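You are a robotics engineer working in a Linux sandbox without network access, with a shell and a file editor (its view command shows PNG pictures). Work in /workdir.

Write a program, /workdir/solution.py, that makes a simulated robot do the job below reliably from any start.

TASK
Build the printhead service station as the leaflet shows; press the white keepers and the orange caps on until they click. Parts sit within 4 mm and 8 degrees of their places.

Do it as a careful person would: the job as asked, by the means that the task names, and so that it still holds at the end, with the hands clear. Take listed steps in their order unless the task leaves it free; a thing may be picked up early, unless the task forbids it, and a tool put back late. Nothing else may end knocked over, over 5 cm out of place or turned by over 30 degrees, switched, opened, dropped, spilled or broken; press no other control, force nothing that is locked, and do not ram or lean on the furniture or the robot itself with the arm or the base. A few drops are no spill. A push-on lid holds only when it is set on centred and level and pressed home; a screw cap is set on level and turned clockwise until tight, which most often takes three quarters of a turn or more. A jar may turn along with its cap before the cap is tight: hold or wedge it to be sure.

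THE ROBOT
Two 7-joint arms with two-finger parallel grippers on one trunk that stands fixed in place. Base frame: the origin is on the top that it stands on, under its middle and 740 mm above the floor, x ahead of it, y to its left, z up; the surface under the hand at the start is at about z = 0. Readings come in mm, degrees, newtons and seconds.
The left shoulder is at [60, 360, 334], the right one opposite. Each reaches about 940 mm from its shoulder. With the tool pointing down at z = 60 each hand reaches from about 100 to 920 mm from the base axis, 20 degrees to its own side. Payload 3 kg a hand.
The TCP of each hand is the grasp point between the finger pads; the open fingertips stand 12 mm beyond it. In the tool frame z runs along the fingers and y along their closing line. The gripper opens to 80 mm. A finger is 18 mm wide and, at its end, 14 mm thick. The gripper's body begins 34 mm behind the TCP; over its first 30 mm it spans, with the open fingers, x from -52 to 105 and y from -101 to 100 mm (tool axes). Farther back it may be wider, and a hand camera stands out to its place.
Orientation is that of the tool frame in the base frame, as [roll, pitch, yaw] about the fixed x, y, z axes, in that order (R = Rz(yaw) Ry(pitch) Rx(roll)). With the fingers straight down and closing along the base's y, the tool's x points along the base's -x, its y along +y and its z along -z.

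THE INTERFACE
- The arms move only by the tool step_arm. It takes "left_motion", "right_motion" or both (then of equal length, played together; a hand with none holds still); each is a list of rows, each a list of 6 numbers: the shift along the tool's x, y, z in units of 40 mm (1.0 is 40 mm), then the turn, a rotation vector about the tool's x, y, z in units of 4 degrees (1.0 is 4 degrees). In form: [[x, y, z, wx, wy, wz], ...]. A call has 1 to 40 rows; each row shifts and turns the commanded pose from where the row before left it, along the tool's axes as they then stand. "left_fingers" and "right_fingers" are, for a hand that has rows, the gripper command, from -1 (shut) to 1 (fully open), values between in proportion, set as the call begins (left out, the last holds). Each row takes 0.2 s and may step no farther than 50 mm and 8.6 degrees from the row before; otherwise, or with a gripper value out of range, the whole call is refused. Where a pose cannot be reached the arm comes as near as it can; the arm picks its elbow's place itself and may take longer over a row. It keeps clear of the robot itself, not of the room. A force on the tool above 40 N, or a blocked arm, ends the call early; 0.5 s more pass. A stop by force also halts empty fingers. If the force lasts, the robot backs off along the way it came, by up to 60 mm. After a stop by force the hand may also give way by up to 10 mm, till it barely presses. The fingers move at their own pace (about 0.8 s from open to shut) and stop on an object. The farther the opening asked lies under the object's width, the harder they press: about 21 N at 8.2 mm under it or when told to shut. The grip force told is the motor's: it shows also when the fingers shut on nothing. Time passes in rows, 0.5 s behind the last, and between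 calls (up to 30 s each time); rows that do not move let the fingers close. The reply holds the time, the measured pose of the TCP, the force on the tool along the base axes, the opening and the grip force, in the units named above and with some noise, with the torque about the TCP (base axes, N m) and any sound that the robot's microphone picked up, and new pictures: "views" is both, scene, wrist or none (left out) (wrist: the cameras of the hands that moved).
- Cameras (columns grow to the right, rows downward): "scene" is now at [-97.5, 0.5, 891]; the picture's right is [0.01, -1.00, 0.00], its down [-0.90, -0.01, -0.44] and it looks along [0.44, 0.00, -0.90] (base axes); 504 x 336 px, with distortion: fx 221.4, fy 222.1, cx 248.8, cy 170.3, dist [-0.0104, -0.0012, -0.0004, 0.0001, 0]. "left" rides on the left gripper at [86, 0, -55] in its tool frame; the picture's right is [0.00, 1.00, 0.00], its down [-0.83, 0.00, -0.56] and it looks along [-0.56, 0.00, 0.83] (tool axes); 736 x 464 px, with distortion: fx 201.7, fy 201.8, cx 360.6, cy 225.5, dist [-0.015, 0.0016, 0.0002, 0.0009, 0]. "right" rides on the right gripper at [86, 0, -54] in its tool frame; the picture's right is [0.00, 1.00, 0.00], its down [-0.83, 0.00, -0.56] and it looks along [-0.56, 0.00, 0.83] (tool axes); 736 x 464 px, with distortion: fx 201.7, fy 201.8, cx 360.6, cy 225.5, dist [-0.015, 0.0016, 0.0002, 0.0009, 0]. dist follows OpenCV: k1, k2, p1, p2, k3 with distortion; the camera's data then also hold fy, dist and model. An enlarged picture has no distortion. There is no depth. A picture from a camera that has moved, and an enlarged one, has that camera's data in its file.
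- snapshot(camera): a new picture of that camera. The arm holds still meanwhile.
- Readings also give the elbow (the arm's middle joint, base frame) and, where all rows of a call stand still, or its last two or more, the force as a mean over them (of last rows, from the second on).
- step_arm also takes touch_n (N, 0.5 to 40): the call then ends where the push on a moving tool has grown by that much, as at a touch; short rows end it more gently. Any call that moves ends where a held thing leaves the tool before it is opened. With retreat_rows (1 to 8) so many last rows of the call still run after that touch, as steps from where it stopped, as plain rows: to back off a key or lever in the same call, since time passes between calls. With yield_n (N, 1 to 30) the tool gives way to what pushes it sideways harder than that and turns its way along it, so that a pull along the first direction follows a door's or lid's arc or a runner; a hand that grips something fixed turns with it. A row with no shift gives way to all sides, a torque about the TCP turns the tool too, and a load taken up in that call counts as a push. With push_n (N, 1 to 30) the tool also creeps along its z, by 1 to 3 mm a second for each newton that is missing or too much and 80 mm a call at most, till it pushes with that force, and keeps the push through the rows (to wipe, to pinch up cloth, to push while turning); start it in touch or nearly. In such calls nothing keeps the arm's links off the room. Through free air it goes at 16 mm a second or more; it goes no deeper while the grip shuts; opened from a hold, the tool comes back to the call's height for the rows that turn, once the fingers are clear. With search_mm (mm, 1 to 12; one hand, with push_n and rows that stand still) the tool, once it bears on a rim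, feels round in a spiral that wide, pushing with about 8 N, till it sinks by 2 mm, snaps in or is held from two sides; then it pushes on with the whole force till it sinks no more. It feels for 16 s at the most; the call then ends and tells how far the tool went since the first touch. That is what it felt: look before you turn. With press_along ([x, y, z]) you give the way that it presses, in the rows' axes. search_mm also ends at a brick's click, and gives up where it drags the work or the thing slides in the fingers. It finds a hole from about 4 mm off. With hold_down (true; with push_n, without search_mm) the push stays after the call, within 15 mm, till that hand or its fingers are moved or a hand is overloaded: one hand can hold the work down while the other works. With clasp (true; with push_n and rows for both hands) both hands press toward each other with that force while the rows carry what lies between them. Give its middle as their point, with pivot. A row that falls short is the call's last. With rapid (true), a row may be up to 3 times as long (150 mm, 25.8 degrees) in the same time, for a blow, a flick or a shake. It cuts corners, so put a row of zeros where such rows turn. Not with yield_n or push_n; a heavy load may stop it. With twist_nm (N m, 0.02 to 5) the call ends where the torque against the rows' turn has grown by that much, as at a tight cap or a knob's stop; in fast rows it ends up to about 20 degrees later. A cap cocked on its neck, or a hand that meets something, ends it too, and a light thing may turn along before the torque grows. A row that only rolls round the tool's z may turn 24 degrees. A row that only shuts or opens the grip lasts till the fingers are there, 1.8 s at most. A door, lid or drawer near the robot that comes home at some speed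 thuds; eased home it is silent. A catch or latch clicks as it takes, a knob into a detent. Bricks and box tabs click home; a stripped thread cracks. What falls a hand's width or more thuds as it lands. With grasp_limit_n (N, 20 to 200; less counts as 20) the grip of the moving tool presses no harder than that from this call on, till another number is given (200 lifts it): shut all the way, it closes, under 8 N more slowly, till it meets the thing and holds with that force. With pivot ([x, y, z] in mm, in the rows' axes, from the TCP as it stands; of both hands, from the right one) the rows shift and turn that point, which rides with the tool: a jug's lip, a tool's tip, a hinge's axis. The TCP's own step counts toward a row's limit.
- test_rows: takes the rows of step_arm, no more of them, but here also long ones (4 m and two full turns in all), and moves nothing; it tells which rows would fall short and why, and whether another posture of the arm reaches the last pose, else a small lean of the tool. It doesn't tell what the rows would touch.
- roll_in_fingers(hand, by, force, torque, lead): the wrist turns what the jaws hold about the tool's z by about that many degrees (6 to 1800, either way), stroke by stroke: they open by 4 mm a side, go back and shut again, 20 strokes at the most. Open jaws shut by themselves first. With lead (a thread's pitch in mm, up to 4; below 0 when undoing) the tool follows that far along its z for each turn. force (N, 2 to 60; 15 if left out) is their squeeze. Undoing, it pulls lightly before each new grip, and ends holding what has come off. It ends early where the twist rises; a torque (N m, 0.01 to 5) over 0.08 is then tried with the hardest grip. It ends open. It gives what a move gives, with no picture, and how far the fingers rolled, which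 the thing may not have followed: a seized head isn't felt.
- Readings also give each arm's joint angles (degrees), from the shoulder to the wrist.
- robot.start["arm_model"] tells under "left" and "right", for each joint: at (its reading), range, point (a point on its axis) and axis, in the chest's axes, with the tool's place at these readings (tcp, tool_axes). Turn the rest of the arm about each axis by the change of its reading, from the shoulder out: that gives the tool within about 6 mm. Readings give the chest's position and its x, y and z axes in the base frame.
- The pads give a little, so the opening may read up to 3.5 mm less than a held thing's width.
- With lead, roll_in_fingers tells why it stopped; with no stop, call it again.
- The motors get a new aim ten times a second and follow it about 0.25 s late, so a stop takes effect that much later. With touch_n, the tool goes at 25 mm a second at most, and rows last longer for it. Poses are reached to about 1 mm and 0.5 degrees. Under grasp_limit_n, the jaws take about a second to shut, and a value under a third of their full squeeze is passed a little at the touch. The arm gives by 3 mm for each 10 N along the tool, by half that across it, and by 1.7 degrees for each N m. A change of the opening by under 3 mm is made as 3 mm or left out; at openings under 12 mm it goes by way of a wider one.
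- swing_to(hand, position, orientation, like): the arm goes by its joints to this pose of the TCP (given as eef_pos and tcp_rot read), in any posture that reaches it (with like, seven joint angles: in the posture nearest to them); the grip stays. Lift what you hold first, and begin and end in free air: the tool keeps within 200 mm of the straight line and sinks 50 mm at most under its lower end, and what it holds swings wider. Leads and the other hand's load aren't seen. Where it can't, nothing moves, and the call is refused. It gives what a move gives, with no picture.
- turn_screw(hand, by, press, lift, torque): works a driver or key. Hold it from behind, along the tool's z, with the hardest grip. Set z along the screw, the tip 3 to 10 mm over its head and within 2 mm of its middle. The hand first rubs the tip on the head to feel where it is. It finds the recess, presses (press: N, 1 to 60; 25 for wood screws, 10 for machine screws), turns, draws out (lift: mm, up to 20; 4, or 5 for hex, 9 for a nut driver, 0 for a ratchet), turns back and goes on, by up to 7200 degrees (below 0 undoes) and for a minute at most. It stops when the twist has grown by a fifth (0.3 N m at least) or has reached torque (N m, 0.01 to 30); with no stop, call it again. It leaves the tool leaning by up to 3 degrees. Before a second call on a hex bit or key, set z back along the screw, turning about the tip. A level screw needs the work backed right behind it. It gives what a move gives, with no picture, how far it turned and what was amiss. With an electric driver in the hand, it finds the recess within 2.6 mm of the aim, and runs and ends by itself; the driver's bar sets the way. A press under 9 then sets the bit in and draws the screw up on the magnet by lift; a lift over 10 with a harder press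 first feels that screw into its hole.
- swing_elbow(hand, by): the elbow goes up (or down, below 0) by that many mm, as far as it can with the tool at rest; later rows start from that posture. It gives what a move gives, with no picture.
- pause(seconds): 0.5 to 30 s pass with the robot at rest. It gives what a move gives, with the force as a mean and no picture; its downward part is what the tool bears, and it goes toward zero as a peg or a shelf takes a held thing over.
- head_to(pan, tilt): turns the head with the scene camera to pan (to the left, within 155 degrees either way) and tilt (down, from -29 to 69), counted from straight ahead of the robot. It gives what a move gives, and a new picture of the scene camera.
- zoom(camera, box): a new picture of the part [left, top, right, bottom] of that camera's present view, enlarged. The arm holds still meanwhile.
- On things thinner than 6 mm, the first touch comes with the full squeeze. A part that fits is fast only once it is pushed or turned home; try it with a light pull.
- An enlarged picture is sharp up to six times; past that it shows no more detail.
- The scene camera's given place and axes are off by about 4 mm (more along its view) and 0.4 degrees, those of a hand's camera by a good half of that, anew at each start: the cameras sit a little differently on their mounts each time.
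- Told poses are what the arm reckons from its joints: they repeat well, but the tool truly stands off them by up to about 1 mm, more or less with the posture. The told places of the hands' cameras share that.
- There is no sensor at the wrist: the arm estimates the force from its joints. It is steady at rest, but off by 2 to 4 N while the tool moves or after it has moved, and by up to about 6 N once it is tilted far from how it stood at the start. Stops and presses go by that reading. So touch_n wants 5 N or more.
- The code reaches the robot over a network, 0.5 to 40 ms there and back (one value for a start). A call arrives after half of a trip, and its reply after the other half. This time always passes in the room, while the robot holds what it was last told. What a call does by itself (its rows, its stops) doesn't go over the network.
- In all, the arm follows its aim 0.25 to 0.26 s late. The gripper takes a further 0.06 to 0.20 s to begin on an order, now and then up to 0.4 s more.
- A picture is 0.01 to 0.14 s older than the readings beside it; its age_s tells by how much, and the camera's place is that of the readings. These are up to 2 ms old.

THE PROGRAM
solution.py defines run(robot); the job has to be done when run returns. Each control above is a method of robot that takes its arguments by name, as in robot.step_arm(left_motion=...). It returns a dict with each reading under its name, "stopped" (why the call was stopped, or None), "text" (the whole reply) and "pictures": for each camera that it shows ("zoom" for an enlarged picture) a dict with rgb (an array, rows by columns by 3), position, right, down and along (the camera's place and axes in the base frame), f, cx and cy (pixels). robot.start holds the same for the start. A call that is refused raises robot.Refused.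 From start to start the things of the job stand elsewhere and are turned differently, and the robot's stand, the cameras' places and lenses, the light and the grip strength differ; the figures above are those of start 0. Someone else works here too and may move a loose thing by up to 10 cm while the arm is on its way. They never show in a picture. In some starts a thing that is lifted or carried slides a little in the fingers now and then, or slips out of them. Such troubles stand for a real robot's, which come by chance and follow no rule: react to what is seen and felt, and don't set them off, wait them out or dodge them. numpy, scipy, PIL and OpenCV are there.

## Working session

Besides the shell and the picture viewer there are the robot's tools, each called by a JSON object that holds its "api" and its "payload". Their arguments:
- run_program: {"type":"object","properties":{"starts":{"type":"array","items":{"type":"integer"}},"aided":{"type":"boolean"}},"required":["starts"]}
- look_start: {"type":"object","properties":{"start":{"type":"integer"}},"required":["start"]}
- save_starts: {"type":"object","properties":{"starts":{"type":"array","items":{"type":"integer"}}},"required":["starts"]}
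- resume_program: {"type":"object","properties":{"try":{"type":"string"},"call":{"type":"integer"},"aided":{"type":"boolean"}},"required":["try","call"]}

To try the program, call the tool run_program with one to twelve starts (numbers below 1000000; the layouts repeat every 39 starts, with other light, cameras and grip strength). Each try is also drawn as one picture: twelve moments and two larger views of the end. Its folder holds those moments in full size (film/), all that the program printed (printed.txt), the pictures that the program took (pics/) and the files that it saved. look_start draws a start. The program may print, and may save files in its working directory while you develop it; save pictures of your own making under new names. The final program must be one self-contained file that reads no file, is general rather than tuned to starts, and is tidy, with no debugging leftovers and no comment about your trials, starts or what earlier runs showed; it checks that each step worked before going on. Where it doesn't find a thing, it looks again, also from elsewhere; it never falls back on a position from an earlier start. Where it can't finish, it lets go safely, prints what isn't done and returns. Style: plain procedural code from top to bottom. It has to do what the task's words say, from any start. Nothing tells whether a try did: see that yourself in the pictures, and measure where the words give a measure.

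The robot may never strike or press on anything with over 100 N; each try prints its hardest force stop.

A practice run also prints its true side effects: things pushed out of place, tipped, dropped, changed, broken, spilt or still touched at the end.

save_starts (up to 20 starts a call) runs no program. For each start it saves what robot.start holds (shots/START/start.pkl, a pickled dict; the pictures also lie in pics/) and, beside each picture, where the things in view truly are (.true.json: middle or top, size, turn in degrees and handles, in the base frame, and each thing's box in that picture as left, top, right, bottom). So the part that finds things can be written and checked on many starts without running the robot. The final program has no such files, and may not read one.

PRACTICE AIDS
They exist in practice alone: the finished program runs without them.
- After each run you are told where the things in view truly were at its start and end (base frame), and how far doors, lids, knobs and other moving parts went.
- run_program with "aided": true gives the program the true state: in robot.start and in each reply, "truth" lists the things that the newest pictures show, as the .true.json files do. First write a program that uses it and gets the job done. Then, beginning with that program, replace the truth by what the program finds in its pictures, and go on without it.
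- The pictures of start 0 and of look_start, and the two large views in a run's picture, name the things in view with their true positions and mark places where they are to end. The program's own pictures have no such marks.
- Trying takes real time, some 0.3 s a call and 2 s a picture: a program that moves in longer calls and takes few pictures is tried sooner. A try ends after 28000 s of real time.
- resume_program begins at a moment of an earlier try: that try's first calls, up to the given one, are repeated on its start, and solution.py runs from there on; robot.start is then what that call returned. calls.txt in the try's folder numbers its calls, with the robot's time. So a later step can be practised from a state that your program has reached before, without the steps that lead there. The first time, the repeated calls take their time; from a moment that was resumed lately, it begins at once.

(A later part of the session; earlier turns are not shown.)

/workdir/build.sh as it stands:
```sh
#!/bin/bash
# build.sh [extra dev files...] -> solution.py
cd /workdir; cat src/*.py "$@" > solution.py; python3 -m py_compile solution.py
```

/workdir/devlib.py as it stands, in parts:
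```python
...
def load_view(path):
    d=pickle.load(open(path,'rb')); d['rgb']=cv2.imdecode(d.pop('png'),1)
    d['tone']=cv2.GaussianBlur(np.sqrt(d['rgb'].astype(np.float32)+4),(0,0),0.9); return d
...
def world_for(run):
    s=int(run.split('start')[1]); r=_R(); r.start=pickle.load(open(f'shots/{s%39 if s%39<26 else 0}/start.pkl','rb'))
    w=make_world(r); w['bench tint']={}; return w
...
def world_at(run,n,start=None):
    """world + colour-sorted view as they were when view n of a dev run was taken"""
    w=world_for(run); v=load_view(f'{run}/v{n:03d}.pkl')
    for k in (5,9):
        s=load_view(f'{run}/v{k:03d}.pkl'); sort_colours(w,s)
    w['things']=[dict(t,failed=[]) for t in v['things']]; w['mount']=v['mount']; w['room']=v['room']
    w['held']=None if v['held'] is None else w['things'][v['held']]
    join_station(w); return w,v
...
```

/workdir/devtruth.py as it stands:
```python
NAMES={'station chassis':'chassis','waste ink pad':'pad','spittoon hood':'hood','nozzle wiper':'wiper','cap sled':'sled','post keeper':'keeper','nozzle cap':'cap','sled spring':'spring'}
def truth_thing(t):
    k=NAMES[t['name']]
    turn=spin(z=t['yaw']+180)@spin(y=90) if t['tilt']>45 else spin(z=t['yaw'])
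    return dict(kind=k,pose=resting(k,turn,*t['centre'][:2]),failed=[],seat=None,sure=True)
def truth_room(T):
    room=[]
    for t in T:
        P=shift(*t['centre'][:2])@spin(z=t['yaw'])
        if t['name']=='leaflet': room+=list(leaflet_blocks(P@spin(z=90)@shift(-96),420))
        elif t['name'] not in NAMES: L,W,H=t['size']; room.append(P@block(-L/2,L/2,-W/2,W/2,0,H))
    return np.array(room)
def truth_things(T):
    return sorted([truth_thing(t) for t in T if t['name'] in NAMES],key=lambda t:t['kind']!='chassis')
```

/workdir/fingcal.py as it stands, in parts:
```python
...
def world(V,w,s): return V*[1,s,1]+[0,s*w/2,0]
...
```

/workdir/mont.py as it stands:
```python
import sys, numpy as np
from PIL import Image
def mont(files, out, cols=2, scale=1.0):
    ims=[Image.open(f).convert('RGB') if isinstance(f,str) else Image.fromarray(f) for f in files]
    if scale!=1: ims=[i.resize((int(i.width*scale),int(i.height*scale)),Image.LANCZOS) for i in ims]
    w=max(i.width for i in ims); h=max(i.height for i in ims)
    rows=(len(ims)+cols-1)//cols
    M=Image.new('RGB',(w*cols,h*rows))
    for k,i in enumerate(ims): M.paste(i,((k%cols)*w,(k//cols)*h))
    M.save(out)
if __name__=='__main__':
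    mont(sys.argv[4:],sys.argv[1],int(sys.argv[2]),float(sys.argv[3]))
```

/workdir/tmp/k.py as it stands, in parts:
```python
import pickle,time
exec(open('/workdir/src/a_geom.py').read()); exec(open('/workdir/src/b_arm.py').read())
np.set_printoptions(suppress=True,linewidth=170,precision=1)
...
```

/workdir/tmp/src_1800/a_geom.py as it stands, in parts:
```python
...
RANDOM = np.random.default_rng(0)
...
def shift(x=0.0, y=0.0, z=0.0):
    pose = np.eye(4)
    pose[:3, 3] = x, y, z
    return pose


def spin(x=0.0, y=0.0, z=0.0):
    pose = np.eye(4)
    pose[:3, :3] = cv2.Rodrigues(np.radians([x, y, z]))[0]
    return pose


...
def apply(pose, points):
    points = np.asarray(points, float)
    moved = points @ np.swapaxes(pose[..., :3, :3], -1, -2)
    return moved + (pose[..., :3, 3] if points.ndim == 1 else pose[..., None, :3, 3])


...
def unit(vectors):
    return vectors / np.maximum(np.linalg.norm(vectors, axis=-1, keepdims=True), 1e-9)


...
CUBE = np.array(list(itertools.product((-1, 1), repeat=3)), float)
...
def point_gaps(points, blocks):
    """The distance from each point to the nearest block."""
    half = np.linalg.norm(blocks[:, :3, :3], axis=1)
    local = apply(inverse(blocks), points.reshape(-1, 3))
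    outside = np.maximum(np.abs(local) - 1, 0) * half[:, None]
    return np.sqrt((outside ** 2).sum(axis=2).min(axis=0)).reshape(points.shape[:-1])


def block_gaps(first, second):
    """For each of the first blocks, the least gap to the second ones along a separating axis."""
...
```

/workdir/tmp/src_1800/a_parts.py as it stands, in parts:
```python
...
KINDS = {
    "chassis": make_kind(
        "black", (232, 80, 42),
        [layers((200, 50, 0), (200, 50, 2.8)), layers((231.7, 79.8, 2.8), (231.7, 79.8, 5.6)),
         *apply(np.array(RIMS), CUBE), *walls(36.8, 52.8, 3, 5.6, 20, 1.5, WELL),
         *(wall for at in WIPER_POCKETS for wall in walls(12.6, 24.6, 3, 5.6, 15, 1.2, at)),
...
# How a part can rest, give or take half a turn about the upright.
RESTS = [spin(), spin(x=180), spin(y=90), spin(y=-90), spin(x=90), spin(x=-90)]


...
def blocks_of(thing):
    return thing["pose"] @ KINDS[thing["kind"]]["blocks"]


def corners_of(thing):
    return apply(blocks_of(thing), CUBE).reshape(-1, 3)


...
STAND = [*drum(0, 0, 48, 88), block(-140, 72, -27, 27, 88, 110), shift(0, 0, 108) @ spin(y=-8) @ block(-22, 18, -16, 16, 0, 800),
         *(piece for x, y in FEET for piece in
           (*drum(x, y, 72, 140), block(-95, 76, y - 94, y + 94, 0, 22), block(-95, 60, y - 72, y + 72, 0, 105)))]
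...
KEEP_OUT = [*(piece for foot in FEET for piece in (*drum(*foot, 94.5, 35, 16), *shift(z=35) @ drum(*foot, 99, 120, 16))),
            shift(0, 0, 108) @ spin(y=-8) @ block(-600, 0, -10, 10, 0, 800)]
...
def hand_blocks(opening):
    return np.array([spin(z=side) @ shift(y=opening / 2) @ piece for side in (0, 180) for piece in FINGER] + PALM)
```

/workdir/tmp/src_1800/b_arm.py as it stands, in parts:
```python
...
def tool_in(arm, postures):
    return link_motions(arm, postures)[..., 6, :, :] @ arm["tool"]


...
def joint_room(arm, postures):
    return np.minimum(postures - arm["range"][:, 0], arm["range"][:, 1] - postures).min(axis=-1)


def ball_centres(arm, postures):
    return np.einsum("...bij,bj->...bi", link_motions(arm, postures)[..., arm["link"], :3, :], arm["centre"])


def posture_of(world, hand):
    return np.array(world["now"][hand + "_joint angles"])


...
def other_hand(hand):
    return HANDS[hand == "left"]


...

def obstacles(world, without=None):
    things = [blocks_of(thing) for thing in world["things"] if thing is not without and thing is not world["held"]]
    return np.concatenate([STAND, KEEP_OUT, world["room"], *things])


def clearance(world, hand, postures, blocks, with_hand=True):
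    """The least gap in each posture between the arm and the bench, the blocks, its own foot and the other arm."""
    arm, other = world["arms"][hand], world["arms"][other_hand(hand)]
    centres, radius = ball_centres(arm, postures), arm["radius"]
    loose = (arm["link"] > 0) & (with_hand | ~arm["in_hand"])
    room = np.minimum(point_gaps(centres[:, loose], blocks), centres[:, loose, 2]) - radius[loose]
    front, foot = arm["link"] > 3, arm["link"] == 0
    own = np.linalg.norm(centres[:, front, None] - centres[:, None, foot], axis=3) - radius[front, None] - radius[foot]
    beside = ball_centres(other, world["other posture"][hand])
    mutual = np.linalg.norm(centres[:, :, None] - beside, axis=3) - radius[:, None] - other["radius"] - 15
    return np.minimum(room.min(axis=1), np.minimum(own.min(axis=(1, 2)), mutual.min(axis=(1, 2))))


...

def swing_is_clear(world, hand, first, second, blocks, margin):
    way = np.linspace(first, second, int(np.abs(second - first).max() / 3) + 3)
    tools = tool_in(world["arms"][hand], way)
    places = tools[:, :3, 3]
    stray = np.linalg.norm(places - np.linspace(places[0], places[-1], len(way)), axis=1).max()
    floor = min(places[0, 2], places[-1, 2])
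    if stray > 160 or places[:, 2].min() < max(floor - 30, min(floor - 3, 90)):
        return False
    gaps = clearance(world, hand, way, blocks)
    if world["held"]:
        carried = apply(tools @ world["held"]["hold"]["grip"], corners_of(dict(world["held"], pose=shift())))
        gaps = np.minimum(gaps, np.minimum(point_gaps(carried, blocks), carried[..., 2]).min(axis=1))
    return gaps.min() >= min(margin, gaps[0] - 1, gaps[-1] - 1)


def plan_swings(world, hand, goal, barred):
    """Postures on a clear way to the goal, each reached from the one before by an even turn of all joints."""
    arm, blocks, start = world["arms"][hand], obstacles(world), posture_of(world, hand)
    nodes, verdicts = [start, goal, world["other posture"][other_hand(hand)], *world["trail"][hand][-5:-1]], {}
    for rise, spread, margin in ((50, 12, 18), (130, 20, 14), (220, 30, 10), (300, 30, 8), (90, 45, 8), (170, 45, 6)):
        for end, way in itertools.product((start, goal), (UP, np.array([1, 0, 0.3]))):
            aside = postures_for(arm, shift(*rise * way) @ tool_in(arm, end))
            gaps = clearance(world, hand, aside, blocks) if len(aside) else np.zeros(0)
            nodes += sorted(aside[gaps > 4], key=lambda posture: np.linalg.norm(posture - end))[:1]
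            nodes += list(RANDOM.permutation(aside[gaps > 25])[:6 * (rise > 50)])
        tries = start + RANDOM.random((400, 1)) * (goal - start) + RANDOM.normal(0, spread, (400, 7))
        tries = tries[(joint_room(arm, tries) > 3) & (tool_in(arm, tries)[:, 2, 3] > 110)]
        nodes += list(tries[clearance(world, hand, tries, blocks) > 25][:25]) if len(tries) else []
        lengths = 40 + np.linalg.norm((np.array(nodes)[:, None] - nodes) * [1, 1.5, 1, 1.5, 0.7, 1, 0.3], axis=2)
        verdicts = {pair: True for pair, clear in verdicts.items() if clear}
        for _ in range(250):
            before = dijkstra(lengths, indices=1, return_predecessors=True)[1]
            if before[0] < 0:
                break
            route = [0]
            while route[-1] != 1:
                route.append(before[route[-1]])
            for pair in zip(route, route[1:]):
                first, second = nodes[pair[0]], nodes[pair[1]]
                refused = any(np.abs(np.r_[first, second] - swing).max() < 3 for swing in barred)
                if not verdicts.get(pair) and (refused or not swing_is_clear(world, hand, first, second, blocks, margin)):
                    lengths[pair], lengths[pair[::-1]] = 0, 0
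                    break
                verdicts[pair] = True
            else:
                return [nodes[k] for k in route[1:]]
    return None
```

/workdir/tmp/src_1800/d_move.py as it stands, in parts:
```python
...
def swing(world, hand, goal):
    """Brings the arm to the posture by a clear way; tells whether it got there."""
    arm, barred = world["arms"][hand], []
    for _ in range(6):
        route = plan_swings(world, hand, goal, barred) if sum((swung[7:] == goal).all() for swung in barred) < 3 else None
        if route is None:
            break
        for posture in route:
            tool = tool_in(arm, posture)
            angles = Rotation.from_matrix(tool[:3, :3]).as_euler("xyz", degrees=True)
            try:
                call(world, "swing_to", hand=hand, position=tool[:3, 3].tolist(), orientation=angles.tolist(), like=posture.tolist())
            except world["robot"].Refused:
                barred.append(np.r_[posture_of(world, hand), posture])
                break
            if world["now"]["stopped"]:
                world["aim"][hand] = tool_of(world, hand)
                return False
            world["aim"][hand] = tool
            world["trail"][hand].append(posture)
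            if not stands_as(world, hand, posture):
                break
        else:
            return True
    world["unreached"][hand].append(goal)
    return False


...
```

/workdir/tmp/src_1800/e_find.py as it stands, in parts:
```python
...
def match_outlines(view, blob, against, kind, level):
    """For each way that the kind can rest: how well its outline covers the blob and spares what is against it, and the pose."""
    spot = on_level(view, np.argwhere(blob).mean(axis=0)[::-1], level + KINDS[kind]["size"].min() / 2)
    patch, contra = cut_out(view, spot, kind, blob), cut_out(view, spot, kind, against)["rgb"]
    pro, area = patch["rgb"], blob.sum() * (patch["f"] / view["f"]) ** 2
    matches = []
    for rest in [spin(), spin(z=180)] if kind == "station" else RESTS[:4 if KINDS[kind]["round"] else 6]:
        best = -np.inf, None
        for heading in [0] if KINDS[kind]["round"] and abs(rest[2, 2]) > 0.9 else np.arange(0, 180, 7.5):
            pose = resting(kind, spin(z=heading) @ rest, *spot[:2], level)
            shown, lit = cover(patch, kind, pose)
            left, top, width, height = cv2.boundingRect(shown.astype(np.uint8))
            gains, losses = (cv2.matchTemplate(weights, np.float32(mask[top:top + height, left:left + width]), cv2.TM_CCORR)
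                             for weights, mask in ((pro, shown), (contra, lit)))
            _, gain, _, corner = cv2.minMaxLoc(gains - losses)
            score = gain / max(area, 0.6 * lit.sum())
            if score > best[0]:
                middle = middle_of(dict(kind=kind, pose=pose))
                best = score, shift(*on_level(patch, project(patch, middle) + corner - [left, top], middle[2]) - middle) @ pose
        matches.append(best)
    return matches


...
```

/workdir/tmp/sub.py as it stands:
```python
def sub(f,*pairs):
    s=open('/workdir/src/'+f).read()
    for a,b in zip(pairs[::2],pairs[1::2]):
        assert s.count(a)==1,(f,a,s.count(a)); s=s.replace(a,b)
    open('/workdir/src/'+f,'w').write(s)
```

```bash
cd /workdir; for s in 1 3 9 14; do echo == $s; grep -A1 REFUSED runs/034_start$s/log.txt | grep -v "^--" | sed 's/ stops so far.*//; s/REFUSED swing_to it found no way there; //' | tr -s ' ' | cut -c1-190; done; f() { sed 's/ stops so far: [0-9]*, the hardest at [0-9]* N//; s/stopped in row \([0-9]*\) ([a-z]* hand): the force on the tool changed.*/TOUCH\1/' runs/$1/log.txt | grep -v "^    view" | cut -c1-170; }; f 034_start15 | grep -B12 "PUT BACK"; f 034_start3 | grep -B14 "INSPECT sled 110"
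```

```text
== 1
nothing moved right [153. -99. 96.] [ -42 22 83 167 -144 7 94] from [-42 -8 50 135 -66 39 43]
 1217 678.8 swing r [398.7, -67.3, 143.7] F [-0.4, -1.8, 0.0] w 32.5 [-32 9 63 150 -87 10 72]
nothing moved right [ 103. -100. 81.] [ -33 28 82 171 -142 18 97] from [-32 9 63 150 -87 10 72]
 1219 680.4 swing r [340.8, -79.4, 115.9] F [-1.1, -0.6, -1.3] w 32.5 [ -36 9 74 156 -106 17 100]
nothing moved right [ 103. -100. 81.] [ -33 28 82 171 -142 18 97] from [ -36 9 74 156 -106 17 100]
 1221 681.8 swing r [277.8, -40.7, 113.2] F [-1.0, -0.5, -0.5] w 32.5 [ -37 24 75 156 -124 14 85]
nothing moved right [ 103. -100. 81.] [ -33 28 82 171 -142 18 97] from [ -37 24 75 156 -124 14 85]
 PLAN cap ('left', 1, 33)
== 3
nothing moved left [417. 113. 83.] [ 21 22 2 131 37 61 25] from [ 51 7 -7 155 143 16 -157]
 880 446.7 swing l [432.9, 77.0, 121.4] F [-0.1, 3.0, -1.3] w 26.4 [ 37 10 -7 146 94 39 -45]
nothing moved left [475. 274. 116.] [ 20 12 2 140 -41 53 -74] from [ 24 2 28 162 -123 22 -206]
nothing moved left [418. 104. 124.] [ 34 11 12 141 -55 51 -83] from [ 24 2 28 162 -123 22 -206]
nothing moved left [474. 162. 141.] [ 13 6 15 145 -39 33 -72] from [ 24 2 28 162 -123 22 -206]
nothing moved left [427. 199. 121.] [ 18 8 10 142 -19 51 -60] from [ 24 2 28 162 -123 22 -206]
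nothing moved left [370. 134. 128.] [ 33 5 8 145 -19 52 -65] from [ 24 2 28 162 -123 22 -206]
nothing moved left [448. 202. 113.] [ 16 8 9 144 -25 42 -65] from [ 24 2 28 162 -123 22 -206]
nothing moved left [454. 192. 139.] [ 10 4 20 148 -56 41 -88] from [ 24 2 28 162 -123 22 -206]
nothing moved left [412. 73. 114.] [ 3 14 35 139 -10 41 -38] from [ 24 2 28 162 -123 22 -206]
nothing moved left [360. 44. 115.] [ 12 11 41 145 -63 44 -104] from [ 24 2 28 162 -123 22 -206]
nothing moved left [512. 198. 169.] [ 6 9 23 135 -47 53 -73] from [ 24 2 28 162 -123 22 -206]
nothing moved left [400. 47. 131.] [ 17 9 25 141 -7 36 -28] from [ 24 2 28 162 -123 22 -206]
nothing moved left [425. 41. 122.] [ 15 15 31 137 -56 45 -112] from [ 24 2 28 162 -123 22 -206]
nothing moved left [376. 107. 115.] [ 25 9 21 143 -37 51 -103] from [ 24 2 28 162 -123 22 -206]
 1286 685.9 swing l [424.0, 161.6, 132.1] F [-0.2, -1.1, -0.8] w 26.4 [ 16 2 20 154 -81 38 -151]
== 9
nothing moved right [225. -78. 97.] [-46 60 86 162 -84 60 -83] from [-13 55 74 126 -80 61 -68]
 389 194.2 swing r [264.8, -15.6, 137.6] F [0.5, 0.1, -1.7] w 22.8 [-40 51 90 153 -78 53 -60]
nothing moved right [225. -78. 97.] [-46 60 86 162 -84 60 -83] from [-40 51 90 153 -78 53 -60]
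 393 195.9 swing r [274.2, -78.3, 111.9] F [-2.0, 2.7, 0.1] w 22.8 [-50 58 87 157 -78 59 -92]
nothing moved right [225. -78. 97.] [-46 60 86 162 -84 60 -83] from [-50 58 87 157 -78 59 -92]
nothing moved right [225. -78. 97.] [-45 43 86 162 -75 45 -86] from [-50 58 87 157 -78 59 -92]
 396 197.4 swing r [274.1, -78.3, 112.5] F [-1.5, 2.1, -0.8] w 22.8 [-50 44 88 158 -70 47 -95]
nothing moved right [225. -78. 97.] [-45 43 86 162 -75 45 -86] from [-50 44 88 158 -70 47 -95]
 399 198.7 swing r [280.3, -7.7, 167.9] F [-0.8, -0.3, -1.8] w 22.8 [-48 47 93 155 -74 41 -94]
nothing moved right [225. -78. 97.] [-45 43 86 162 -75 45 -86] from [-48 47 93 155 -74 41 -94]
nothing moved right [225. -78. 97.] [-45 29 88 164 -64 32 -92] from [-48 47 93 155 -74 41 -94]
 403 200.3 swing r [274.5, -78.9, 111.9] F [-0.9, 1.3, 0.3] w 22.8 [ -50 32 89 159 -61 37 -101]
nothing moved right [225. -78. 97.] [-45 29 88 164 -64 32 -92] from [ -50 32 89 159 -61 37 -101]
 406 201.7 swing r [333.3, -73.2, 132.6] F [-2.3, 0.1, -1.1] w 22.8 [-54 36 88 155 -61 36 -82]
nothing moved right [225. -78. 97.] [-45 29 88 164 -64 32 -92] from [-54 36 88 155 -61 36 -82]
 PUT BACK
nothing moved left [400. 54. 83.] [ 49 28 2 120 -28 69 -20] from [ 91 12 -51 154 -115 13 -204]
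nothing moved left [408. 2. 144.] [ 61 13 -6 134 -50 46 -89] from [ 91 12 -51 154 -115 13 -204]
 1278 695.5 swing l [441.8, 37.7, 142.7] F [1.2, 0.3, -2.0] w 26.4 [ 81 12 -36 142 -86 29 -158]
== 14
nothing moved left [200. 8. 84.] [ 90 8 -17 154 137 16 -152] from [ 39 25 13 128 31 60 29]
 1079 579.1 swing l [236.5, -131.4, 127.1] F [-1.7, 0.7, -0.3] w 26.4 [ 56 17 5 135 83 44 -31]
nothing moved left [ 159. -124. 81.] [ 21 61 72 122 -80 92 -194] from [ 22 20 42 127 -80 83 -140]
 1385 752.0 swing l [376.7, -89.6, 154.8] F [-0.4, 0.8, 2.0] w 37.4 [ 29 30 45 124 -86 82 -161]
nothing moved left [ 159. -124. 81.] [ 21 61 72 122 -80 92 -194] from [ 29 30 45 124 -86 82 -161]
 1386 753.2 swing l [395.8, -75.3, 162.0] F [0.1, 2.1, -0.2] w 37.4 [ 18 30 52 124 -82 78 -152]
nothing moved left [ 159. -124. 81.] [ 21 61 72 122 -80 92 -194] from [ 18 30 52 124 -82 78 -152]
 PLAN cap ('left', 0, 28)
nothing moved left [ 200. -148. 84.] [ 43 43 38 104 -30 78 -173] from [ 48 33 21 104 -34 75 -160]
 1436 783.0 swing l [250.0, -148.3, 98.2] F [0.3, 1.2, 1.0] w 26.4 [ 42 42 35 101 -30 80 -179]
nothing moved left [ 200. -148. 84.] [ 43 43 38 104 -30 78 -173] from [ 42 42 35 101 -30 80 -179]
 1439 784.1 swing l [249.6, -148.0, 147.6] F [-1.7, 1.1, -1.2] w 26.4 [ 38 38 41 101 -30 85 -179]
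nothing moved left [ 200. -148. 84.] [ 43 43 38 104 -30 78 -173] from [ 38 38 41 101 -30 85 -179]
 1448 788.0 swing l [199.9, -148.0, 84.2] F [-0.1, 1.1, 1.3] w 26.4 [ 34 50 50 103 -40 83 -167]
  390  198.4 step_ r {'push_n': 8, 'press_along': [-0.040131792532559725, 0.003487839329389772, 0.9991883076802568]} [272.4, 52.0, 40.2] F [-0.5, -3.6, 8.2] w 23.1 
    down [ 0.28 -0.87 11.27 -0.14 -0.2  -0.03]
  396  201.1 step_ r {'push_n': 8, 'press_along': [-0.040131792532559725, 0.003487839329389772, 0.9991883076802568]} [272.4, 52.2, 32.4] F [0.7, -2.3, 3.9] w 23.1 
    down [ 0.28 -0.67  3.47 -0.04 -0.21 -0.13]
  402  203.9 step_ r {'push_n': 8, 'press_along': [-0.040131792532559725, 0.003487839329389772, 0.9991883076802568]} [273.0, 53.6, 32.2] F [-1.4, -0.1, 5.7] w 23.1 
    down [ 0.88  0.73  3.27  0.26 -0.22 -0.03]
  404  204.6 step_ r  [271.9, 52.5, 41.3] F [0.4, -0.4, -1.9] w 23.1 
  405  205.4 step_ r  [271.9, 52.7, 41.3] F [0.1, -0.7, -1.8] w 23.1 
    grip [-1.53  0.02  1.5   0.01  0.22  0.01] 0.56
    grip [ 0.15  0.01 -3.66 -0.    7.64  0.01] 0.33
    station [ 0.43  3.1  -0.14 -0.02  0.01  0.04] 0.63
  409  206.8 step_ r  [272.3, 54.5, 42.6] F [0.2, -1.9, -1.4] w 23.1 
    PUT BACK
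    grip [ 0.7  -0.03 -0.32 -0.01  0.4   0.  ] 0.68
    grip [ 0.95 -0.03 -0.48 -0.01  0.5  -0.  ] 0.68
    station [ 0.07  0.09 -0.04 -0.    0.01 -0.09] 0.67
  478  237.8 step_ l  [279.8, -76.2, 49.7] F [-1.0, -0.6, -1.0] w 11.0 
  482  240.2 step_ l {'touch_n': 7} [278.8, -76.5, 33.6] F [0.0, -0.2, -0.3] w 11.0  TOUCH9
    down [-0.11 -0.08  0.2  -0.03 -0.    0.07]
  484  241.6 step_ l {'left_fingers': -0.6} [278.8, -76.5, 33.5] F [-0.3, -0.2, -1.5] w 16.2 
  486  243.1 step_ l  [279.1, -75.7, 98.6] F [-0.6, -0.6, -0.7] w 16.2 
    seated [ 0.55 -0.06  0.39 -0.02 -0.    0.27] 0.76
    PLAN sled ('left', 0, 51)
  496  248.0 swing l  [281.6, -142.3, 125.3] F [-1.6, 0.3, -0.6] w 16.2 [ 33  22  31 127  -3  35 -61]
  498  249.7 swing l  [183.0, -200.5, 80.3] F [-1.3, 0.5, 0.2] w 16.2 [  26   44   48  117  -13   41 -101]
  500  251.2 step_ l {'left_fingers': 0.5294228634059948} [183.0, -200.8, 80.3] F [-1.0, 0.3, 0.1] w 61.0 
      seen sled [ 147.4  -134.41    5.5 ] [ 0.  0. -1.] 0.32 0.31 | [(0.18, 0.29), (0.18, 0.32), (0.08, 0.36), (-0.73, 0.04)]
    INSPECT sled 110
```

```bash
cd /workdir; cat > tmp/t18.py <<'E'
exec(open('/workdir/devlib.py').read())
import re
w=world_for('runs/034_start3')
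ref,acc=[],[]
for f in sorted(glob.glob('runs/02[0-9]_*/log.txt')+glob.glob('runs/03[0-9]_*/log.txt')):
    last={}
    for l in open(f):
        if l.startswith('REFUSED swing_to'):
            m=re.findall(r'\[([^\]]*)\]',l); h='left' if ' left ' in l else 'right'
            ref.append((f[5:16],h,np.array(m[2].split(),float),np.array(m[1].split(),float)))
        elif ' swing ' in l:
            h='left' if ' swing l' in l else 'right'; q=np.array(re.findall(r'\[([^\]]*)\]',l)[2].split(),float)
            if h in last: acc.append((f[5:16],h,last[h],q))
            last[h]=q
        elif ' step_ ' in l:
            h='left' if ' step_ l' in l else 'right'; p=np.array(re.findall(r'\[([^\]]*)\]',l.split('}')[-1])[0].split(','),float)
            if h in last and np.linalg.norm(tool_in(w['arms'][h],last[h])[:3,3]-p)>8: last['x'+h]=last.pop(h)
            elif 'x'+h in last and np.linalg.norm(tool_in(w['arms'][h],last['x'+h])[:3,3]-p)<4: last[h]=last['x'+h]
pickle.dump((ref,acc),open('tmp/swings.pkl','wb')); print(len(ref),len(acc))
def feats(h,a,b):
    arm=w['arms'][h]; way=np.linspace(a,b,25); c=ball_centres(arm,way); r=arm['radius']; L=arm['link']; H=arm['in_hand']
    def gap(i,j): return (np.linalg.norm(c[:,i,None]-c[:,None,j],axis=3)-r[i,None]-r[j]).min()
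    t=tool_in(arm,way)[:,:3,3]; d=unit(t[-1]-t[0]); off=t-t[0]; stray=np.linalg.norm(off-np.outer(np.clip(off@d,0,np.linalg.norm(t[-1]-t[0])),d),axis=1).max()
    o=w['arms'][other_hand(h)]; oc=ball_centres(o,w['other posture'][h])
    return [gap(H,L==4),gap(L>4,L==2),gap(L>3,L==0),gap(L==2,np.arange(len(L))<3),(point_gaps(c[:,L>0],np.array(STAND))-r[L>0]).min(),(np.linalg.norm(c[:,:,None]-oc,axis=3)-r[:,None]-o['radius']).min(),stray,min(t[0,2],t[-1,2])-t[:,2].min(),joint_room(arm,way).min(),np.abs(a-b).max()]
A=np.array([feats(*x[1:]) for x in acc]); print('hand-fore hand-upper front-foot upper-foot stand other stray sink room span')
print(np.percentile(A,[0,1,5,50,95,100],axis=0).round())
seen=set()
for x in ref:
    key=(x[0],x[1],tuple(x[2]) ); k2=(x[0],tuple(x[3]))
    if key in seen or k2 in seen: continue
    seen|={key,k2}; print(x[0],x[1][0],*x[2].astype(int),'>',*x[3].astype(int),'|',*np.round(feats(*x[1:])).astype(int))
E
python3 tmp/t18.py
```

```text
189 1937
hand-fore hand-upper front-foot upper-foot stand other stray sink room span
[[ 59. 111.  20.  -0.   3.   9.   0.   0.   0.   0.]
 [ 59. 153.  30.  10.  14.  20.   0.   0.   2.   0.]
 [ 59. 177.  54.  17.  30.  36.   0.   0.   7.   6.]
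 [ 65. 263. 205.  36. 132. 186.  19.   0.  28.  40.]
 [ 88. 287. 295.  40. 223. 467. 116.  12.  45. 111.]
 [ 98. 287. 319.  41. 231. 526. 159.  38.  63. 240.]]
020_start11 r -5 -3 9 126 -10 58 -16 > 40 49 44 98 -42 51 -65 | 65 287 275 28 24 13 139 0 48 52
020_start17 r 40 41 34 107 -33 42 -53 > 62 30 16 111 -12 41 -5 | 65 287 290 32 38 19 7 0 38 48
020_start17 r 24 55 46 81 -54 72 56 > 32 73 64 79 -44 79 64 | 61 287 303 12 12 24 19 1 26 18
020_start17 r 46 44 32 105 -28 34 -29 > 45 37 34 106 -23 38 -32 | 67 287 291 30 39 25 1 0 31 7
020_start2/ r 1 -17 70 147 37 62 -140 > -9 -58 91 125 79 66 -74 | 72 255 165 22 -34 -15 46 0 27 66
020_start2/ r -7 -31 77 144 79 56 -135 > -7 -52 92 129 86 59 -80 | 75 267 173 26 -21 -8 20 0 30 55
020_start2/ r -22 -53 74 164 37 77 -120 > -6 -60 89 132 100 67 -89 | 80 180 62 21 -21 -3 78 0 10 63
020_start2/ r -22 -39 90 144 84 51 15 > -6 -50 92 132 98 59 88 | 59 267 172 27 -11 -4 18 0 30 73
020_start3/ l 60 15 3 140 -1 24 -28 > 75 29 5 119 6 38 46 | 59 283 237 36 1 17 10 0 21 74
020_start3/ l 76 23 4 119 7 43 47 > 80 17 -1 118 8 50 46 | 59 287 287 38 29 3 1 0 40 7
020_start3/ l 72 23 -3 120 9 32 59 > 69 29 10 119 2 37 -131 | 59 287 286 36 8 23 4 0 29 190
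020_start3/ l 60 26 5 115 -5 33 -44 > 55 33 23 115 -1 45 -131 | 65 287 286 35 12 27 9 0 30 87
020_start3/ l 56 21 9 114 -6 39 -44 > 53 27 26 115 1 51 -131 | 65 287 284 37 35 22 9 0 36 87
020_start3/ l 51 19 14 110 -4 49 -70 > 61 32 18 115 4 46 46 | 59 287 289 35 3 20 12 0 43 116
020_start3/ l 57 21 8 110 -9 56 -13 > 41 40 37 109 -7 54 52 | 59 287 286 32 14 27 18 0 51 65
020_start3/ l 39 35 40 110 -5 59 52 > 26 50 55 103 -14 69 58 | 60 287 284 27 25 28 8 5 49 15
020_start3/ l 37 30 42 109 -2 64 51 > 28 55 52 102 -18 66 58 | 60 287 284 24 17 22 1 0 44 25
020_start3/ l 26 31 48 103 -7 71 57 > 41 40 37 109 -7 54 -128 | 59 287 286 32 14 27 6 0 51 185
020_start3/ l 46 24 14 119 -42 45 -104 > 73 26 8 126 -44 23 -89 | 80 287 252 37 -5 12 17 0 20 27
020_start3/ l 53 26 17 121 -27 29 -110 > 60 28 21 125 -69 30 -68 | 69 287 226 36 0 20 2 0 26 42
020_start3/ l 64 20 19 128 -58 30 -77 > 78 26 2 127 -39 22 88 | 59 287 221 37 1 17 4 0 19 165
020_start3/ l 49 28 15 106 -23 70 38 > 40 50 38 97 1 72 46 | 59 287 298 27 12 29 21 1 49 24
020_start3/ l 40 40 34 96 -9 74 41 > 39 44 38 97 4 76 46 | 59 287 298 30 36 42 2 0 55 13
020_start3/ l 52 34 -3 106 -31 33 75 > 89 26 -8 127 -53 20 103 | 68 287 252 34 -1 18 34 0 16 37
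020_start3/ l 52 12 9 125 -61 50 44 > 33 41 54 126 -97 54 -53 | 59 287 192 32 8 25 42 3 47 97
020_start3/ l 18 30 46 126 -87 55 -40 > 53 31 34 126 -97 49 -44 | 65 287 196 35 7 26 14 0 46 35
020_start3/ l 30 29 41 119 -52 52 -66 > 29 53 51 104 -17 64 -122 | 68 287 241 25 13 29 15 0 46 56
020_start4/ r 21 -6 16 172 -146 19 -192 > 24 -2 11 152 -32 50 -70 | 70 112 33 41 63 331 23 0 2 122
020_start4/ r 15 13 11 145 21 51 -161 > 28 17 9 140 47 52 28 | 62 263 218 39 215 345 2 0 29 189
021_start3/ l 55 24 23 127 -18 32 61 > 57 24 22 126 -17 32 61 | 62 287 262 38 24 26 0 0 29 2
021_start3/ l 8 67 76 121 -76 67 -86 > 8 70 77 120 -78 69 -86 | 78 287 201 14 27 32 0 0 29 3
021_start3/ l 51 28 29 122 -24 35 -23 > 52 29 29 122 -23 35 -23 | 70 287 269 36 41 2 0 0 32 1
021_start3/ l 9 67 76 120 -76 68 -176 > 10 69 77 119 -77 69 -176 | 85 287 205 15 23 19 0 0 30 2
021_start3/ l 50 35 26 110 -22 40 33 > 50 35 25 109 -22 40 34 | 60 287 290 34 25 36 0 0 37 1
021_start3/ l 57 18 24 124 -11 40 58 > 59 19 22 123 -11 40 58 | 61 287 268 39 45 10 0 0 37 2
026_start0/ r 15 51 69 130 -67 52 42 > -51 49 86 161 -77 50 4 | 59 198 17 27 40 41 34 0 13 66
026_start0/ r -16 48 78 142 -64 44 7 > -50 31 88 163 -65 35 -2 | 72 190 16 28 81 143 16 0 11 34
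026_start0/ r -53 32 88 158 -60 38 -11 > -22 -33 92 163 67 36 88 | 59 190 47 35 66 222 22 9 11 127
026_start0/ r -45 23 91 158 -39 38 19 > -43 -6 92 155 24 37 57 | 59 210 75 38 114 262 8 1 16 63
026_start0/ l 3 34 60 123 -52 52 7 > 10 68 84 126 -75 72 13 | 68 287 179 16 54 18 26 24 31 34
026_start0/ l 17 66 80 126 -75 69 18 > 15 61 86 126 -68 70 16 | 66 287 180 17 14 31 1 0 33 7
026_start1/ r -44 11 77 154 -98 20 98 > -33 28 82 171 -142 18 97 | 76 118 5 36 31 307 23 0 3 44
026_start1/ r -52 11 74 155 -101 17 81 > -42 22 83 167 -144 7 94 | 72 118 12 38 63 326 26 0 4 43
026_start1/ r -4 9 62 149 -97 20 47 > -29 21 84 169 -149 13 112 | 59 113 1 38 8 183 17 0 5 65
026_start1/ r -8 -2 62 159 -41 6 16 > 14 -18 88 171 142 17 -122 | 65 117 10 39 30 216 14 0 3 183
026_start1/ r -21 2 54 139 -101 34 57 > -33 27 81 171 -142 17 97 | 61 117 4 37 39 305 68 5 3 41
026_start1/ r -39 18 66 151 -142 23 86 > 15 -18 88 171 141 18 -122 | 59 119 12 39 13 215 80 0 3 283
026_start1/ r -22 7 52 144 -105 41 34 > -41 22 83 166 -144 7 94 | 59 122 17 38 59 315 55 7 4 60
026_start1/ r 3 0 38 139 -71 22 21 > -41 22 83 166 -145 7 94 | 59 121 15 38 58 285 57 3 4 74
026_start21 r -12 8 8 152 12 51 -170 > 39 16 6 143 55 50 28 | 62 235 197 39 170 294 41 1 22 198
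026_start7/ l 16 1 4 126 -16 50 -29 > 74 27 3 114 -2 39 -71 | 65 287 275 37 67 23 84 0 36 58
026_start7/ l 52 16 0 119 4 36 -58 > 73 27 0 111 0 42 -77 | 66 287 287 37 101 23 11 0 33 21
034_start1/ r -42 -8 50 135 -66 39 43 > -42 22 83 167 -144 7 94 | 59 118 12 38 63 325 119 3 4 78
034_start1/ r -32 9 63 150 -87 10 72 > -33 28 82 171 -142 18 97 | 67 118 5 36 33 302 26 1 3 55
034_start14 l 39 25 13 128 31 60 29 > 90 8 -17 154 137 16 -152 | 61 186 136 37 27 191 58 0 13 181
034_start14 l 22 20 42 127 -80 83 -140 > 21 61 72 122 -80 92 -194 | 74 287 194 21 25 18 37 0 15 54
034_start14 l 48 33 21 104 -34 75 -160 > 43 43 38 104 -30 78 -173 | 87 287 291 31 71 25 7 0 36 17
034_start3/ l 51 7 -7 155 143 16 -157 > 21 22 2 131 37 61 25 | 63 176 138 38 158 369 62 0 13 182
034_start3/ l 24 2 28 162 -123 22 -206 > 20 12 2 140 -41 53 -74 | 68 176 95 40 95 297 60 0 3 132
034_start9/ r -13 55 74 126 -80 61 -68 > -46 60 86 162 -84 60 -83 | 69 194 9 21 103 202 14 2 12 36
034_start9/ r -50 58 87 157 -78 59 -92 > -45 43 86 162 -75 45 -86 | 78 194 13 22 111 275 2 0 12 15
034_start9/ r -48 47 93 155 -74 41 -94 > -45 29 88 164 -64 32 -92 | 82 185 12 29 107 221 6 0 10 18
034_start9/ l 91 12 -51 154 -115 13 -204 > 49 28 2 120 -28 69 -20 | 65 207 75 36 163 225 67 0 5 184
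```

```bash
cd /workdir; grep -H "passed its limit" runs/0[23]*/log.txt | sed 's/stops so far.*passed/../; s/(the readings.*//' | cut -c1-200; echo; for f in runs/02[0-9]_*/log.txt runs/034*/log.txt; do grep -m1 " took " $f | awk '{printf "%s/%s ", $(NF-1), $NF}'; done
```

```text
runs/020_start11/log.txt: 1112  573.6 step_ r {'touch_n': 6} [357.6, -79.2, 12.4] F [-1.0, 1.8, -2.2] w 26.7  .. its limit at 40 N 
runs/020_start22/log.txt:  205   75.6 step_ r {'right_fingers': -1.0} [296.7, 304.5, 29.8] F [1.1, 0.7, 2.0] w 37.2  .. its limit at 40 N 
runs/026_start21/log.txt:  378  124.8 step_ l {'left_fingers': -1.0} [213.8, 420.3, 33.6] F [1.7, -0.8, 1.4] w 39.3  .. its limit at 40 N 
runs/034_start3/log.txt:  183   62.0 step_ l {'left_fingers': -1.0} [373.4, 62.0, 29.2] F [-0.8, 0.4, 2.4] w 40.2  .. its limit at 40 N 
runs/034_start9/log.txt:  368  179.4 swing r  [564.3, -152.2, 217.1] F [1.2, 1.4, -0.8] w 53.4 [  5  11  22 123 -23  54 -19] .. its limit at 40 N 

52.0/38.7 52.0/39.7 36.0/27.4 52.0/38.8 52.0/40.3 52.0/37.2 52.0/38.6 52.0/40.0 52.0/40.7 52.0/38.9 52.0/39.3 52.0/37.4 36.0/0.0 52.0/38.7 36.0/26.5 36.0/26.2 33.24871130596429/30.1 51.17691453623979/35.2 36.0/26.4 36.0/26.4 52.0/38.9 36.0/26.9 52.0/39.5 52.0/37.2 52.0/40.2 52.0/38.1 
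```

```bash
cd /workdir; grep -B14 -A12 "passed its limit" runs/034_start9/log.txt | sed 's/ stops so far: [0-9]*, the hardest at [0-9]* N//' | cut -c1-330; ls runs/034_start9 | grep -v "^v" ; grep -n "swing_to" runs/034_start9/calls.txt | awk '$0 ~ /17[0-9]\./' | cut -c1-300
```

```text
  345  164.5 step_ l  [348.5, -27.3, 71.4] F [-0.5, -1.4, 0.0] w 11.6 
    view 27
    grip [-0.46  0.    0.3   0.03 -0.22  0.  ] 0.81
    grip [-2.86 -0.05  1.97 -0.04  2.56  0.  ] 0.77
    station [ 0.09 -0.02 -0.04  0.01 -0.02  0.03] 0.8
  349  165.8 step_ l  [349.5, -27.1, 71.6] F [-0.7, -1.9, 0.1] w 11.6 
  356  170.3 step_ l {'touch_n': 7} [348.4, -27.8, 27.8] F [0.1, -0.7, 1.1] w 11.6  stopped in row 20 (left hand): the force on the tool changed by as much as was asked; the commanded pose now lies on the row's line, as far along as t
    down [-0.59 -0.25 -0.75  0.05 -0.11 -0.1 ]
  358  171.6 step_ l {'left_fingers': -0.6} [348.3, -27.8, 27.8] F [0.1, -0.7, 0.6] w 15.6 
  359  173.1 step_ l  [348.9, -27.9, 93.2] F [-0.7, -1.6, 0.2] w 15.6 
    view 28
    seated [ 0.66  0.47 -0.13 -0.8   2.01  0.  ] 0.77
    PLAN wiper ('right', -1, 24)
  365  177.4 swing l  [429.7, 519.8, 329.5] F [-0.1, -1.5, -1.5] w 15.6 [-18 -25  -5 145  -2  60  -1]
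  368  179.4 swing r  [564.3, -152.2, 217.1] F [1.2, 1.4, -0.8] w 53.4 [  5  11  22 123 -23  54 -19] stopped (right hand): the force on the tool passed its limit at 40 N (the readings are from after the stop); the commanded pose is now the measured on
    PLAN wiper ('right', -1, 24)
  371  182.3 swing r  [239.0, 311.2, 91.0] F [-0.8, 0.2, 0.7] w 53.4 [ 34  61  55  88 -55  61 -33]
  372  183.6 step_ r {'right_fingers': -0.15000000000000002} [238.9, 311.4, 91.2] F [-0.4, 0.4, 0.5] w 34.3 
    view 29
      seen wiper [239.34 310.66  15.5 ] [0. 0. 1.] 1.51 0.83 | [(1.51, 0.83), (0.7, 0.41)]
  376  185.3 step_ r  [239.0, 310.4, 66.4] F [0.2, -0.2, 1.2] w 34.3 
  378  187.4 step_ r {'touch_n': 7} [238.7, 310.9, 26.4] F [-0.3, 0.4, -0.2] w 34.3 
  380  188.7 step_ r {'right_fingers': -1.0} [239.1, 310.8, 26.4] F [-0.8, 0.3, -0.1] w 22.8 
    took [-0.24  0.14 -0.1   0.07  0.07 -0.06] 24.0 22.8
  382  190.2 step_ r  [239.3, 310.6, 91.2] F [-0.8, -0.4, -2.5] w 22.8 
  386  192.5 swing r  [365.5, 90.8, 114.3] F [0.2, 1.1, 0.4] w 22.8 [-13  55  74 126 -80  61 -68]
REFUSED swing_to it found no way there; nothing moved right [225. -78.  97.] [-46  60  86 162 -84  60 -83] from [-13  55  74 126 -80  61 -68]
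calls.txt
film
film.png
log.txt
pics
printed.txt
solution.py
107:107 177.4 s swing_to
108:108 179.4 s swing_to
```

```bash
cd /workdir; cat devtruth.py | head -40; cat > tmp/t19.py <<'E'
exec(open('/workdir/devlib.py').read())
w,v=world_at('runs/034_start9',28)
print(w['room'].round(1)[:, :3])
for t in v['truth']:
    if t['name']=='leaflet': print(t)
for n in range(5,13):
  for t in load_view('runs/034_start9/v%03d.pkl'%n)['truth']:
    if t['name']=='leaflet': T=t
print(T)
arm=w['arms']['right']; a=np.array([-19,-25,-4,145,-2,60,-2.]); b=np.array([34,61,55,88,-55,61,-33.])
for f in np.arange(0.3,0.8,0.05):
    q=a+f*(b-a); tool=tool_in(arm,q); P=tool@hand_blocks(53); c=ball_centres(arm,q)
    print(round(f,2),q.round(),tool[:3,3].round(),[round(block_gaps(P,w['room'][i:i+1]).min()) for i in (0,1)],[round((point_gaps(c,w['room'][i:i+1])-arm['radius']).min()) for i in (0,1)],apply(P,CUBE)[...,0].max().round())
E
python3 tmp/t19.py; ls runs/034_start9/film
```

```text
NAMES={'station chassis':'chassis','waste ink pad':'pad','spittoon hood':'hood','nozzle wiper':'wiper','cap sled':'sled','post keeper':'keeper','nozzle cap':'cap','sled spring':'spring'}
def truth_thing(t):
    k=NAMES[t['name']]
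    turn=spin(z=t['yaw']+180)@spin(y=90) if t['tilt']>45 else spin(z=t['yaw'])
    return dict(kind=k,pose=resting(k,turn,*t['centre'][:2]),failed=[],seat=None,sure=True)
def truth_room(T):
    room=[]
    for t in T:
        P=shift(*t['centre'][:2])@spin(z=t['yaw'])
        if t['name']=='leaflet': room+=list(leaflet_blocks(P@spin(z=90)@shift(-96),420))
        elif t['name'] not in NAMES: L,W,H=t['size']; room.append(P@block(-L/2,L/2,-W/2,W/2,0,H))
    return np.array(room)
def truth_things(T):
    return sorted([truth_thing(t) for t in T if t['name'] in NAMES],key=lambda t:t['kind']!='chassis')
[[[  24.6    9.2   94.6  628.5]
  [  -1.1  213.8   -4.1   -1.1]
  [ -17.2    0.   135.2  118. ]]

 [[  52.5   64.3    0.   756.6]
  [  -2.2 1498.6    0.    -6.6]
  [   0.     0.   750.   750. ]]

 [[  62.     0.     0.   610. ]
  [   0.   110.     0.   404. ]
  [   0.     0.    28.    28. ]]]
{'name': 'leaflet', 'centre': [604.0, 1.0, 133.0], 'size': [420.0, 193.0, 265.0], 'yaw': -92.0, 'tilt': 0, 'foot_top_z': [0.0, 265.0]}
{'name': 'leaflet', 'centre': [604.0, 1.0, 133.0], 'size': [420.0, 193.0, 265.0], 'yaw': -92.0, 'tilt': 0, 'foot_top_z': [0.0, 265.0]}
0.3 [ -3.   1.  14. 128. -18.  60. -11.] [ 556. -309.  260.] [95, 43] [94, 52] 647.0
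0.35 [ -0.   5.  17. 125. -21.  60. -13.] [ 564. -262.  245.] [58, 30] [66, 40] 663.0
0.4 [  2.   9.  20. 122. -23.  60. -14.] [ 567. -211.  229.] [30, 25] [38, 33] 670.0
0.45 [  5.  14.  23. 119. -26.  60. -16.] [ 565. -160.  213.] [12, 27] [25, 34] 670.0
0.5 [  7.  18.  25. 116. -28.  60. -18.] [ 556. -107.  196.] [9, 37] [22, 42] 663.0
0.55 [ 10.  22.  28. 114. -31.  61. -19.] [542. -54. 181.] [13, 55] [25, 58] 648.0
0.6 [ 13.  27.  31. 111. -34.  61. -21.] [523.  -3. 166.] [23, 80] [33, 79] 626.0
0.65 [ 15.  31.  34. 108. -36.  61. -22.] [498.  47. 152.] [39, 108] [47, 107] 597.0
0.7 [ 18.  35.  37. 105. -39.  61. -24.] [468.  95. 140.] [61, 138] [65, 141] 571.0
0.75 [ 21.  39.  40. 102. -42.  61. -25.] [435. 141. 129.] [82, 173] [89, 179] 538.0
00_0s.png
01_22s.png
02_78s.png
03_100s.png
04_135s.png
05_170s.png
06_224s.png
07_284s.png
08_362s.png
09_454s.png
10_612s.png
11_739s.png
```

```bash
cd /workdir; python3 - <<'E'
exec(open('tmp/sub.py').read())
sub('b_arm.py','''def obstacles(world, without=None):
    things = [blocks_of(thing) for thing in world["things"] if thing is not without and thing is not world["held"]]
    return np.concatenate([STAND, KEEP_OUT, world["room"], *things])
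''','''def surroundings(world, without=None):
    things = [blocks_of(thing) for thing in world["things"] if thing is not without and thing is not world["held"]]
    return np.concatenate([world["room"], *things])


def obstacles(world, without=None):
    return np.concatenate([STAND, KEEP_OUT, surroundings(world, without)])
''',
'''- radius[front, None] - radius[foot]
''','''- radius[front, None] - radius[foot] - 16
''',
'''def swing_is_clear(world, hand, first, second, blocks, margin):
    way = np.linspace(first, second, int(np.abs(second - first).max() / 3) + 3)
    tools = tool_in(world["arms"][hand], way)
    places = tools[:, :3, 3]
''','''def berth(world, hand, postures):
    """The least gap in each posture between the arm, with what it carries, and the bench or the things on it."""
    arm, blocks, hull = world["arms"][hand], surroundings(world), hand_blocks(80)
    if world["held"]:
        hull = np.r_[hull, blocks_of(dict(world["held"], pose=world["held"]["hold"]["grip"]))]
    corners = apply(tool_in(arm, postures), apply(hull, CUBE).reshape(-1, 3))
    points, radius = np.concatenate([ball_centres(arm, postures), corners], axis=1), np.pad(arm["radius"], (0, corners.shape[1]))
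    return (np.minimum(point_gaps(points, blocks), points[..., 2]) - radius).min(axis=1)


def swing_is_clear(world, hand, first, second, ends, margin):
    """Whether the swing keeps off the robot and gives things a wide berth, which may narrow towards the ends of the whole way."""
    arm, way = world["arms"][hand], np.linspace(first, second, int(np.abs(second - first).max() / 3) + 3)
    places = tool_in(arm, way)[:, :3, 3]
''','''    gaps = clearance(world, hand, way, blocks)
    if world["held"]:
        carried = apply(tools @ world["held"]["hold"]["grip"], corners_of(dict(world["held"], pose=shift())))
        gaps = np.minimum(gaps, np.minimum(point_gaps(carried, blocks), carried[..., 2]).min(axis=1))
    return gaps.min() >= min(margin, gaps[0] - 1, gaps[-1] - 1)
''','''    gaps = clearance(world, hand, way, np.r_[STAND, KEEP_OUT])
    allowed = berth(world, hand, ends) - 2 + margin / 120 * np.linalg.norm(places[:, None] - tool_in(arm, ends)[:, :3, 3], axis=2)
    return gaps.min() >= min(margin, gaps[0] - 1, gaps[-1] - 1) and (berth(world, hand, way) >= np.minimum(allowed.min(axis=1), 2.5 * margin)).all()
''','swing_is_clear(world, hand, first, second, blocks, margin)):','swing_is_clear(world, hand, first, second, np.array([start, goal]), margin)):',
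'''            nodes += list(RANDOM.permutation(aside[gaps > 25])[:6 * (rise > 50)])''','''            nodes += list(RANDOM.permutation(aside[gaps > 25])[:6 * (rise > 50)])''')
sub('d_move.py','''        for posture in route:
            tool = tool_in(arm, posture)
''','''        hops = [(posture, node) for before, node in zip([posture_of(world, hand), *route], route)
                for posture in np.linspace(before, node, int(np.abs(node - before).max() / 90) + 2)[1:]]
        for posture, node in hops:
            tool = tool_in(arm, posture)
''','barred.append(np.r_[posture_of(world, hand), posture])','barred.append(np.r_[posture_of(world, hand), node])')
sub('e_find.py','''    for rest in [spin(), spin(z=180)] if kind == "station" else RESTS[:4 if KINDS[kind]["round"] else 6]:
''','''    for rest in [spin(), spin(z=180)] if kind == "station" else RESTS[kind in ALIKE_BOTH_WAYS_UP:4 if KINDS[kind]["round"] else 6]:
''')
sub('a_parts.py','''RESTS = [spin(), spin(x=180), spin(y=90), spin(y=-90), spin(x=90), spin(x=-90)]
''','''RESTS = [spin(x=180), spin(), spin(y=90), spin(y=-90), spin(x=90), spin(x=-90)]
ALIKE_BOTH_WAYS_UP = ("pad", "spring")
''')
E
grep -n "RESTS" src/*.py tmp/det3.py; ./build.sh devtail.py; (timeout 560 python3 tmp/plan_all.py 9 3 1 14 > tmp/pa1.txt 2>&1 &) ; ALL=1 timeout 560 python3 tmp/plan_all.py 15 22 | grep "^[0-9]"; cat tmp/pa1.txt
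```

```text
src/a_parts.py:55:RESTS = [spin(x=180), spin(), spin(y=90), spin(y=-90), spin(x=90), spin(x=-90)]
src/e_find.py:145:    for rest in [spin(), spin(z=180)] if kind == "station" else RESTS[kind in ALIKE_BOTH_WAYS_UP:4 if KINDS[kind]["round"] else 6]:
15 13 62 pad:[r 8/8 c24 12] hood:[r 0/0 c19 12] spring:[l 0/0 c25 22] spring:[l 0/0 c21 22] wiper:[r 0/0 c22 22] wiper:[r 0/0 c36 22] sled:[l 0/0 c17 22] keeper:[r 8/8 c22 22] keeper:[l -8/-8 c26 21] cap:[l -32/42 c20 22][l 0/0 c29 22] cap:[r -32/42 c21 11][r 0/0 c33 22] cap:[l -32/42 c18 22][l 0/0 c28 22] cap:[l -32/42 c20 22][l 0/0 c28 22]
22 13 78 pad:[r -16/-16 c48 21] hood:[l 0/0 c21 22] spring:[l 8/8 c20 11] spring:[r 8/8 c32 22] wiper:[l 0/0 c18 11] wiper:[l 0/0 c37 22] sled:[l 0/0 c16 22] keeper:[l -16/-16 c22 21] keeper:[r 8/8 c29 11] cap:[l 0/0 c14 22][l 42/-32 c18 22][l 0/0 c26 21] cap:[l 0/0 c13 22][l -32/42 c21 22][l 0/0 c27 22] cap:[l 42/-32 c18 22][l 0/0 c27 22] cap:[r 55/42 c14 12][r -32/42 c17 22][l 0/0 c26 22]
9 13 72 
```

```bash
cd /workdir; sleep 120; cat tmp/pa1.txt; cat > tmp/plan.py <<'E'

ALL=('pad','hood','spring','wiper','sled','keeper','cap')
PLAN={20:{'station':('keeper','cap'),'moved':('pad','wiper'),'chassis':('hood','sled')},59:{'bench':('pad','spring','sled')},63:{'station':('spring','keeper'),'bench':('cap','wiper')}}
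E
./build.sh devtail.py tmp/plan.py tmp/inject.py
```

```text
9 13 72 
3 13 98 
1 13 98 
```

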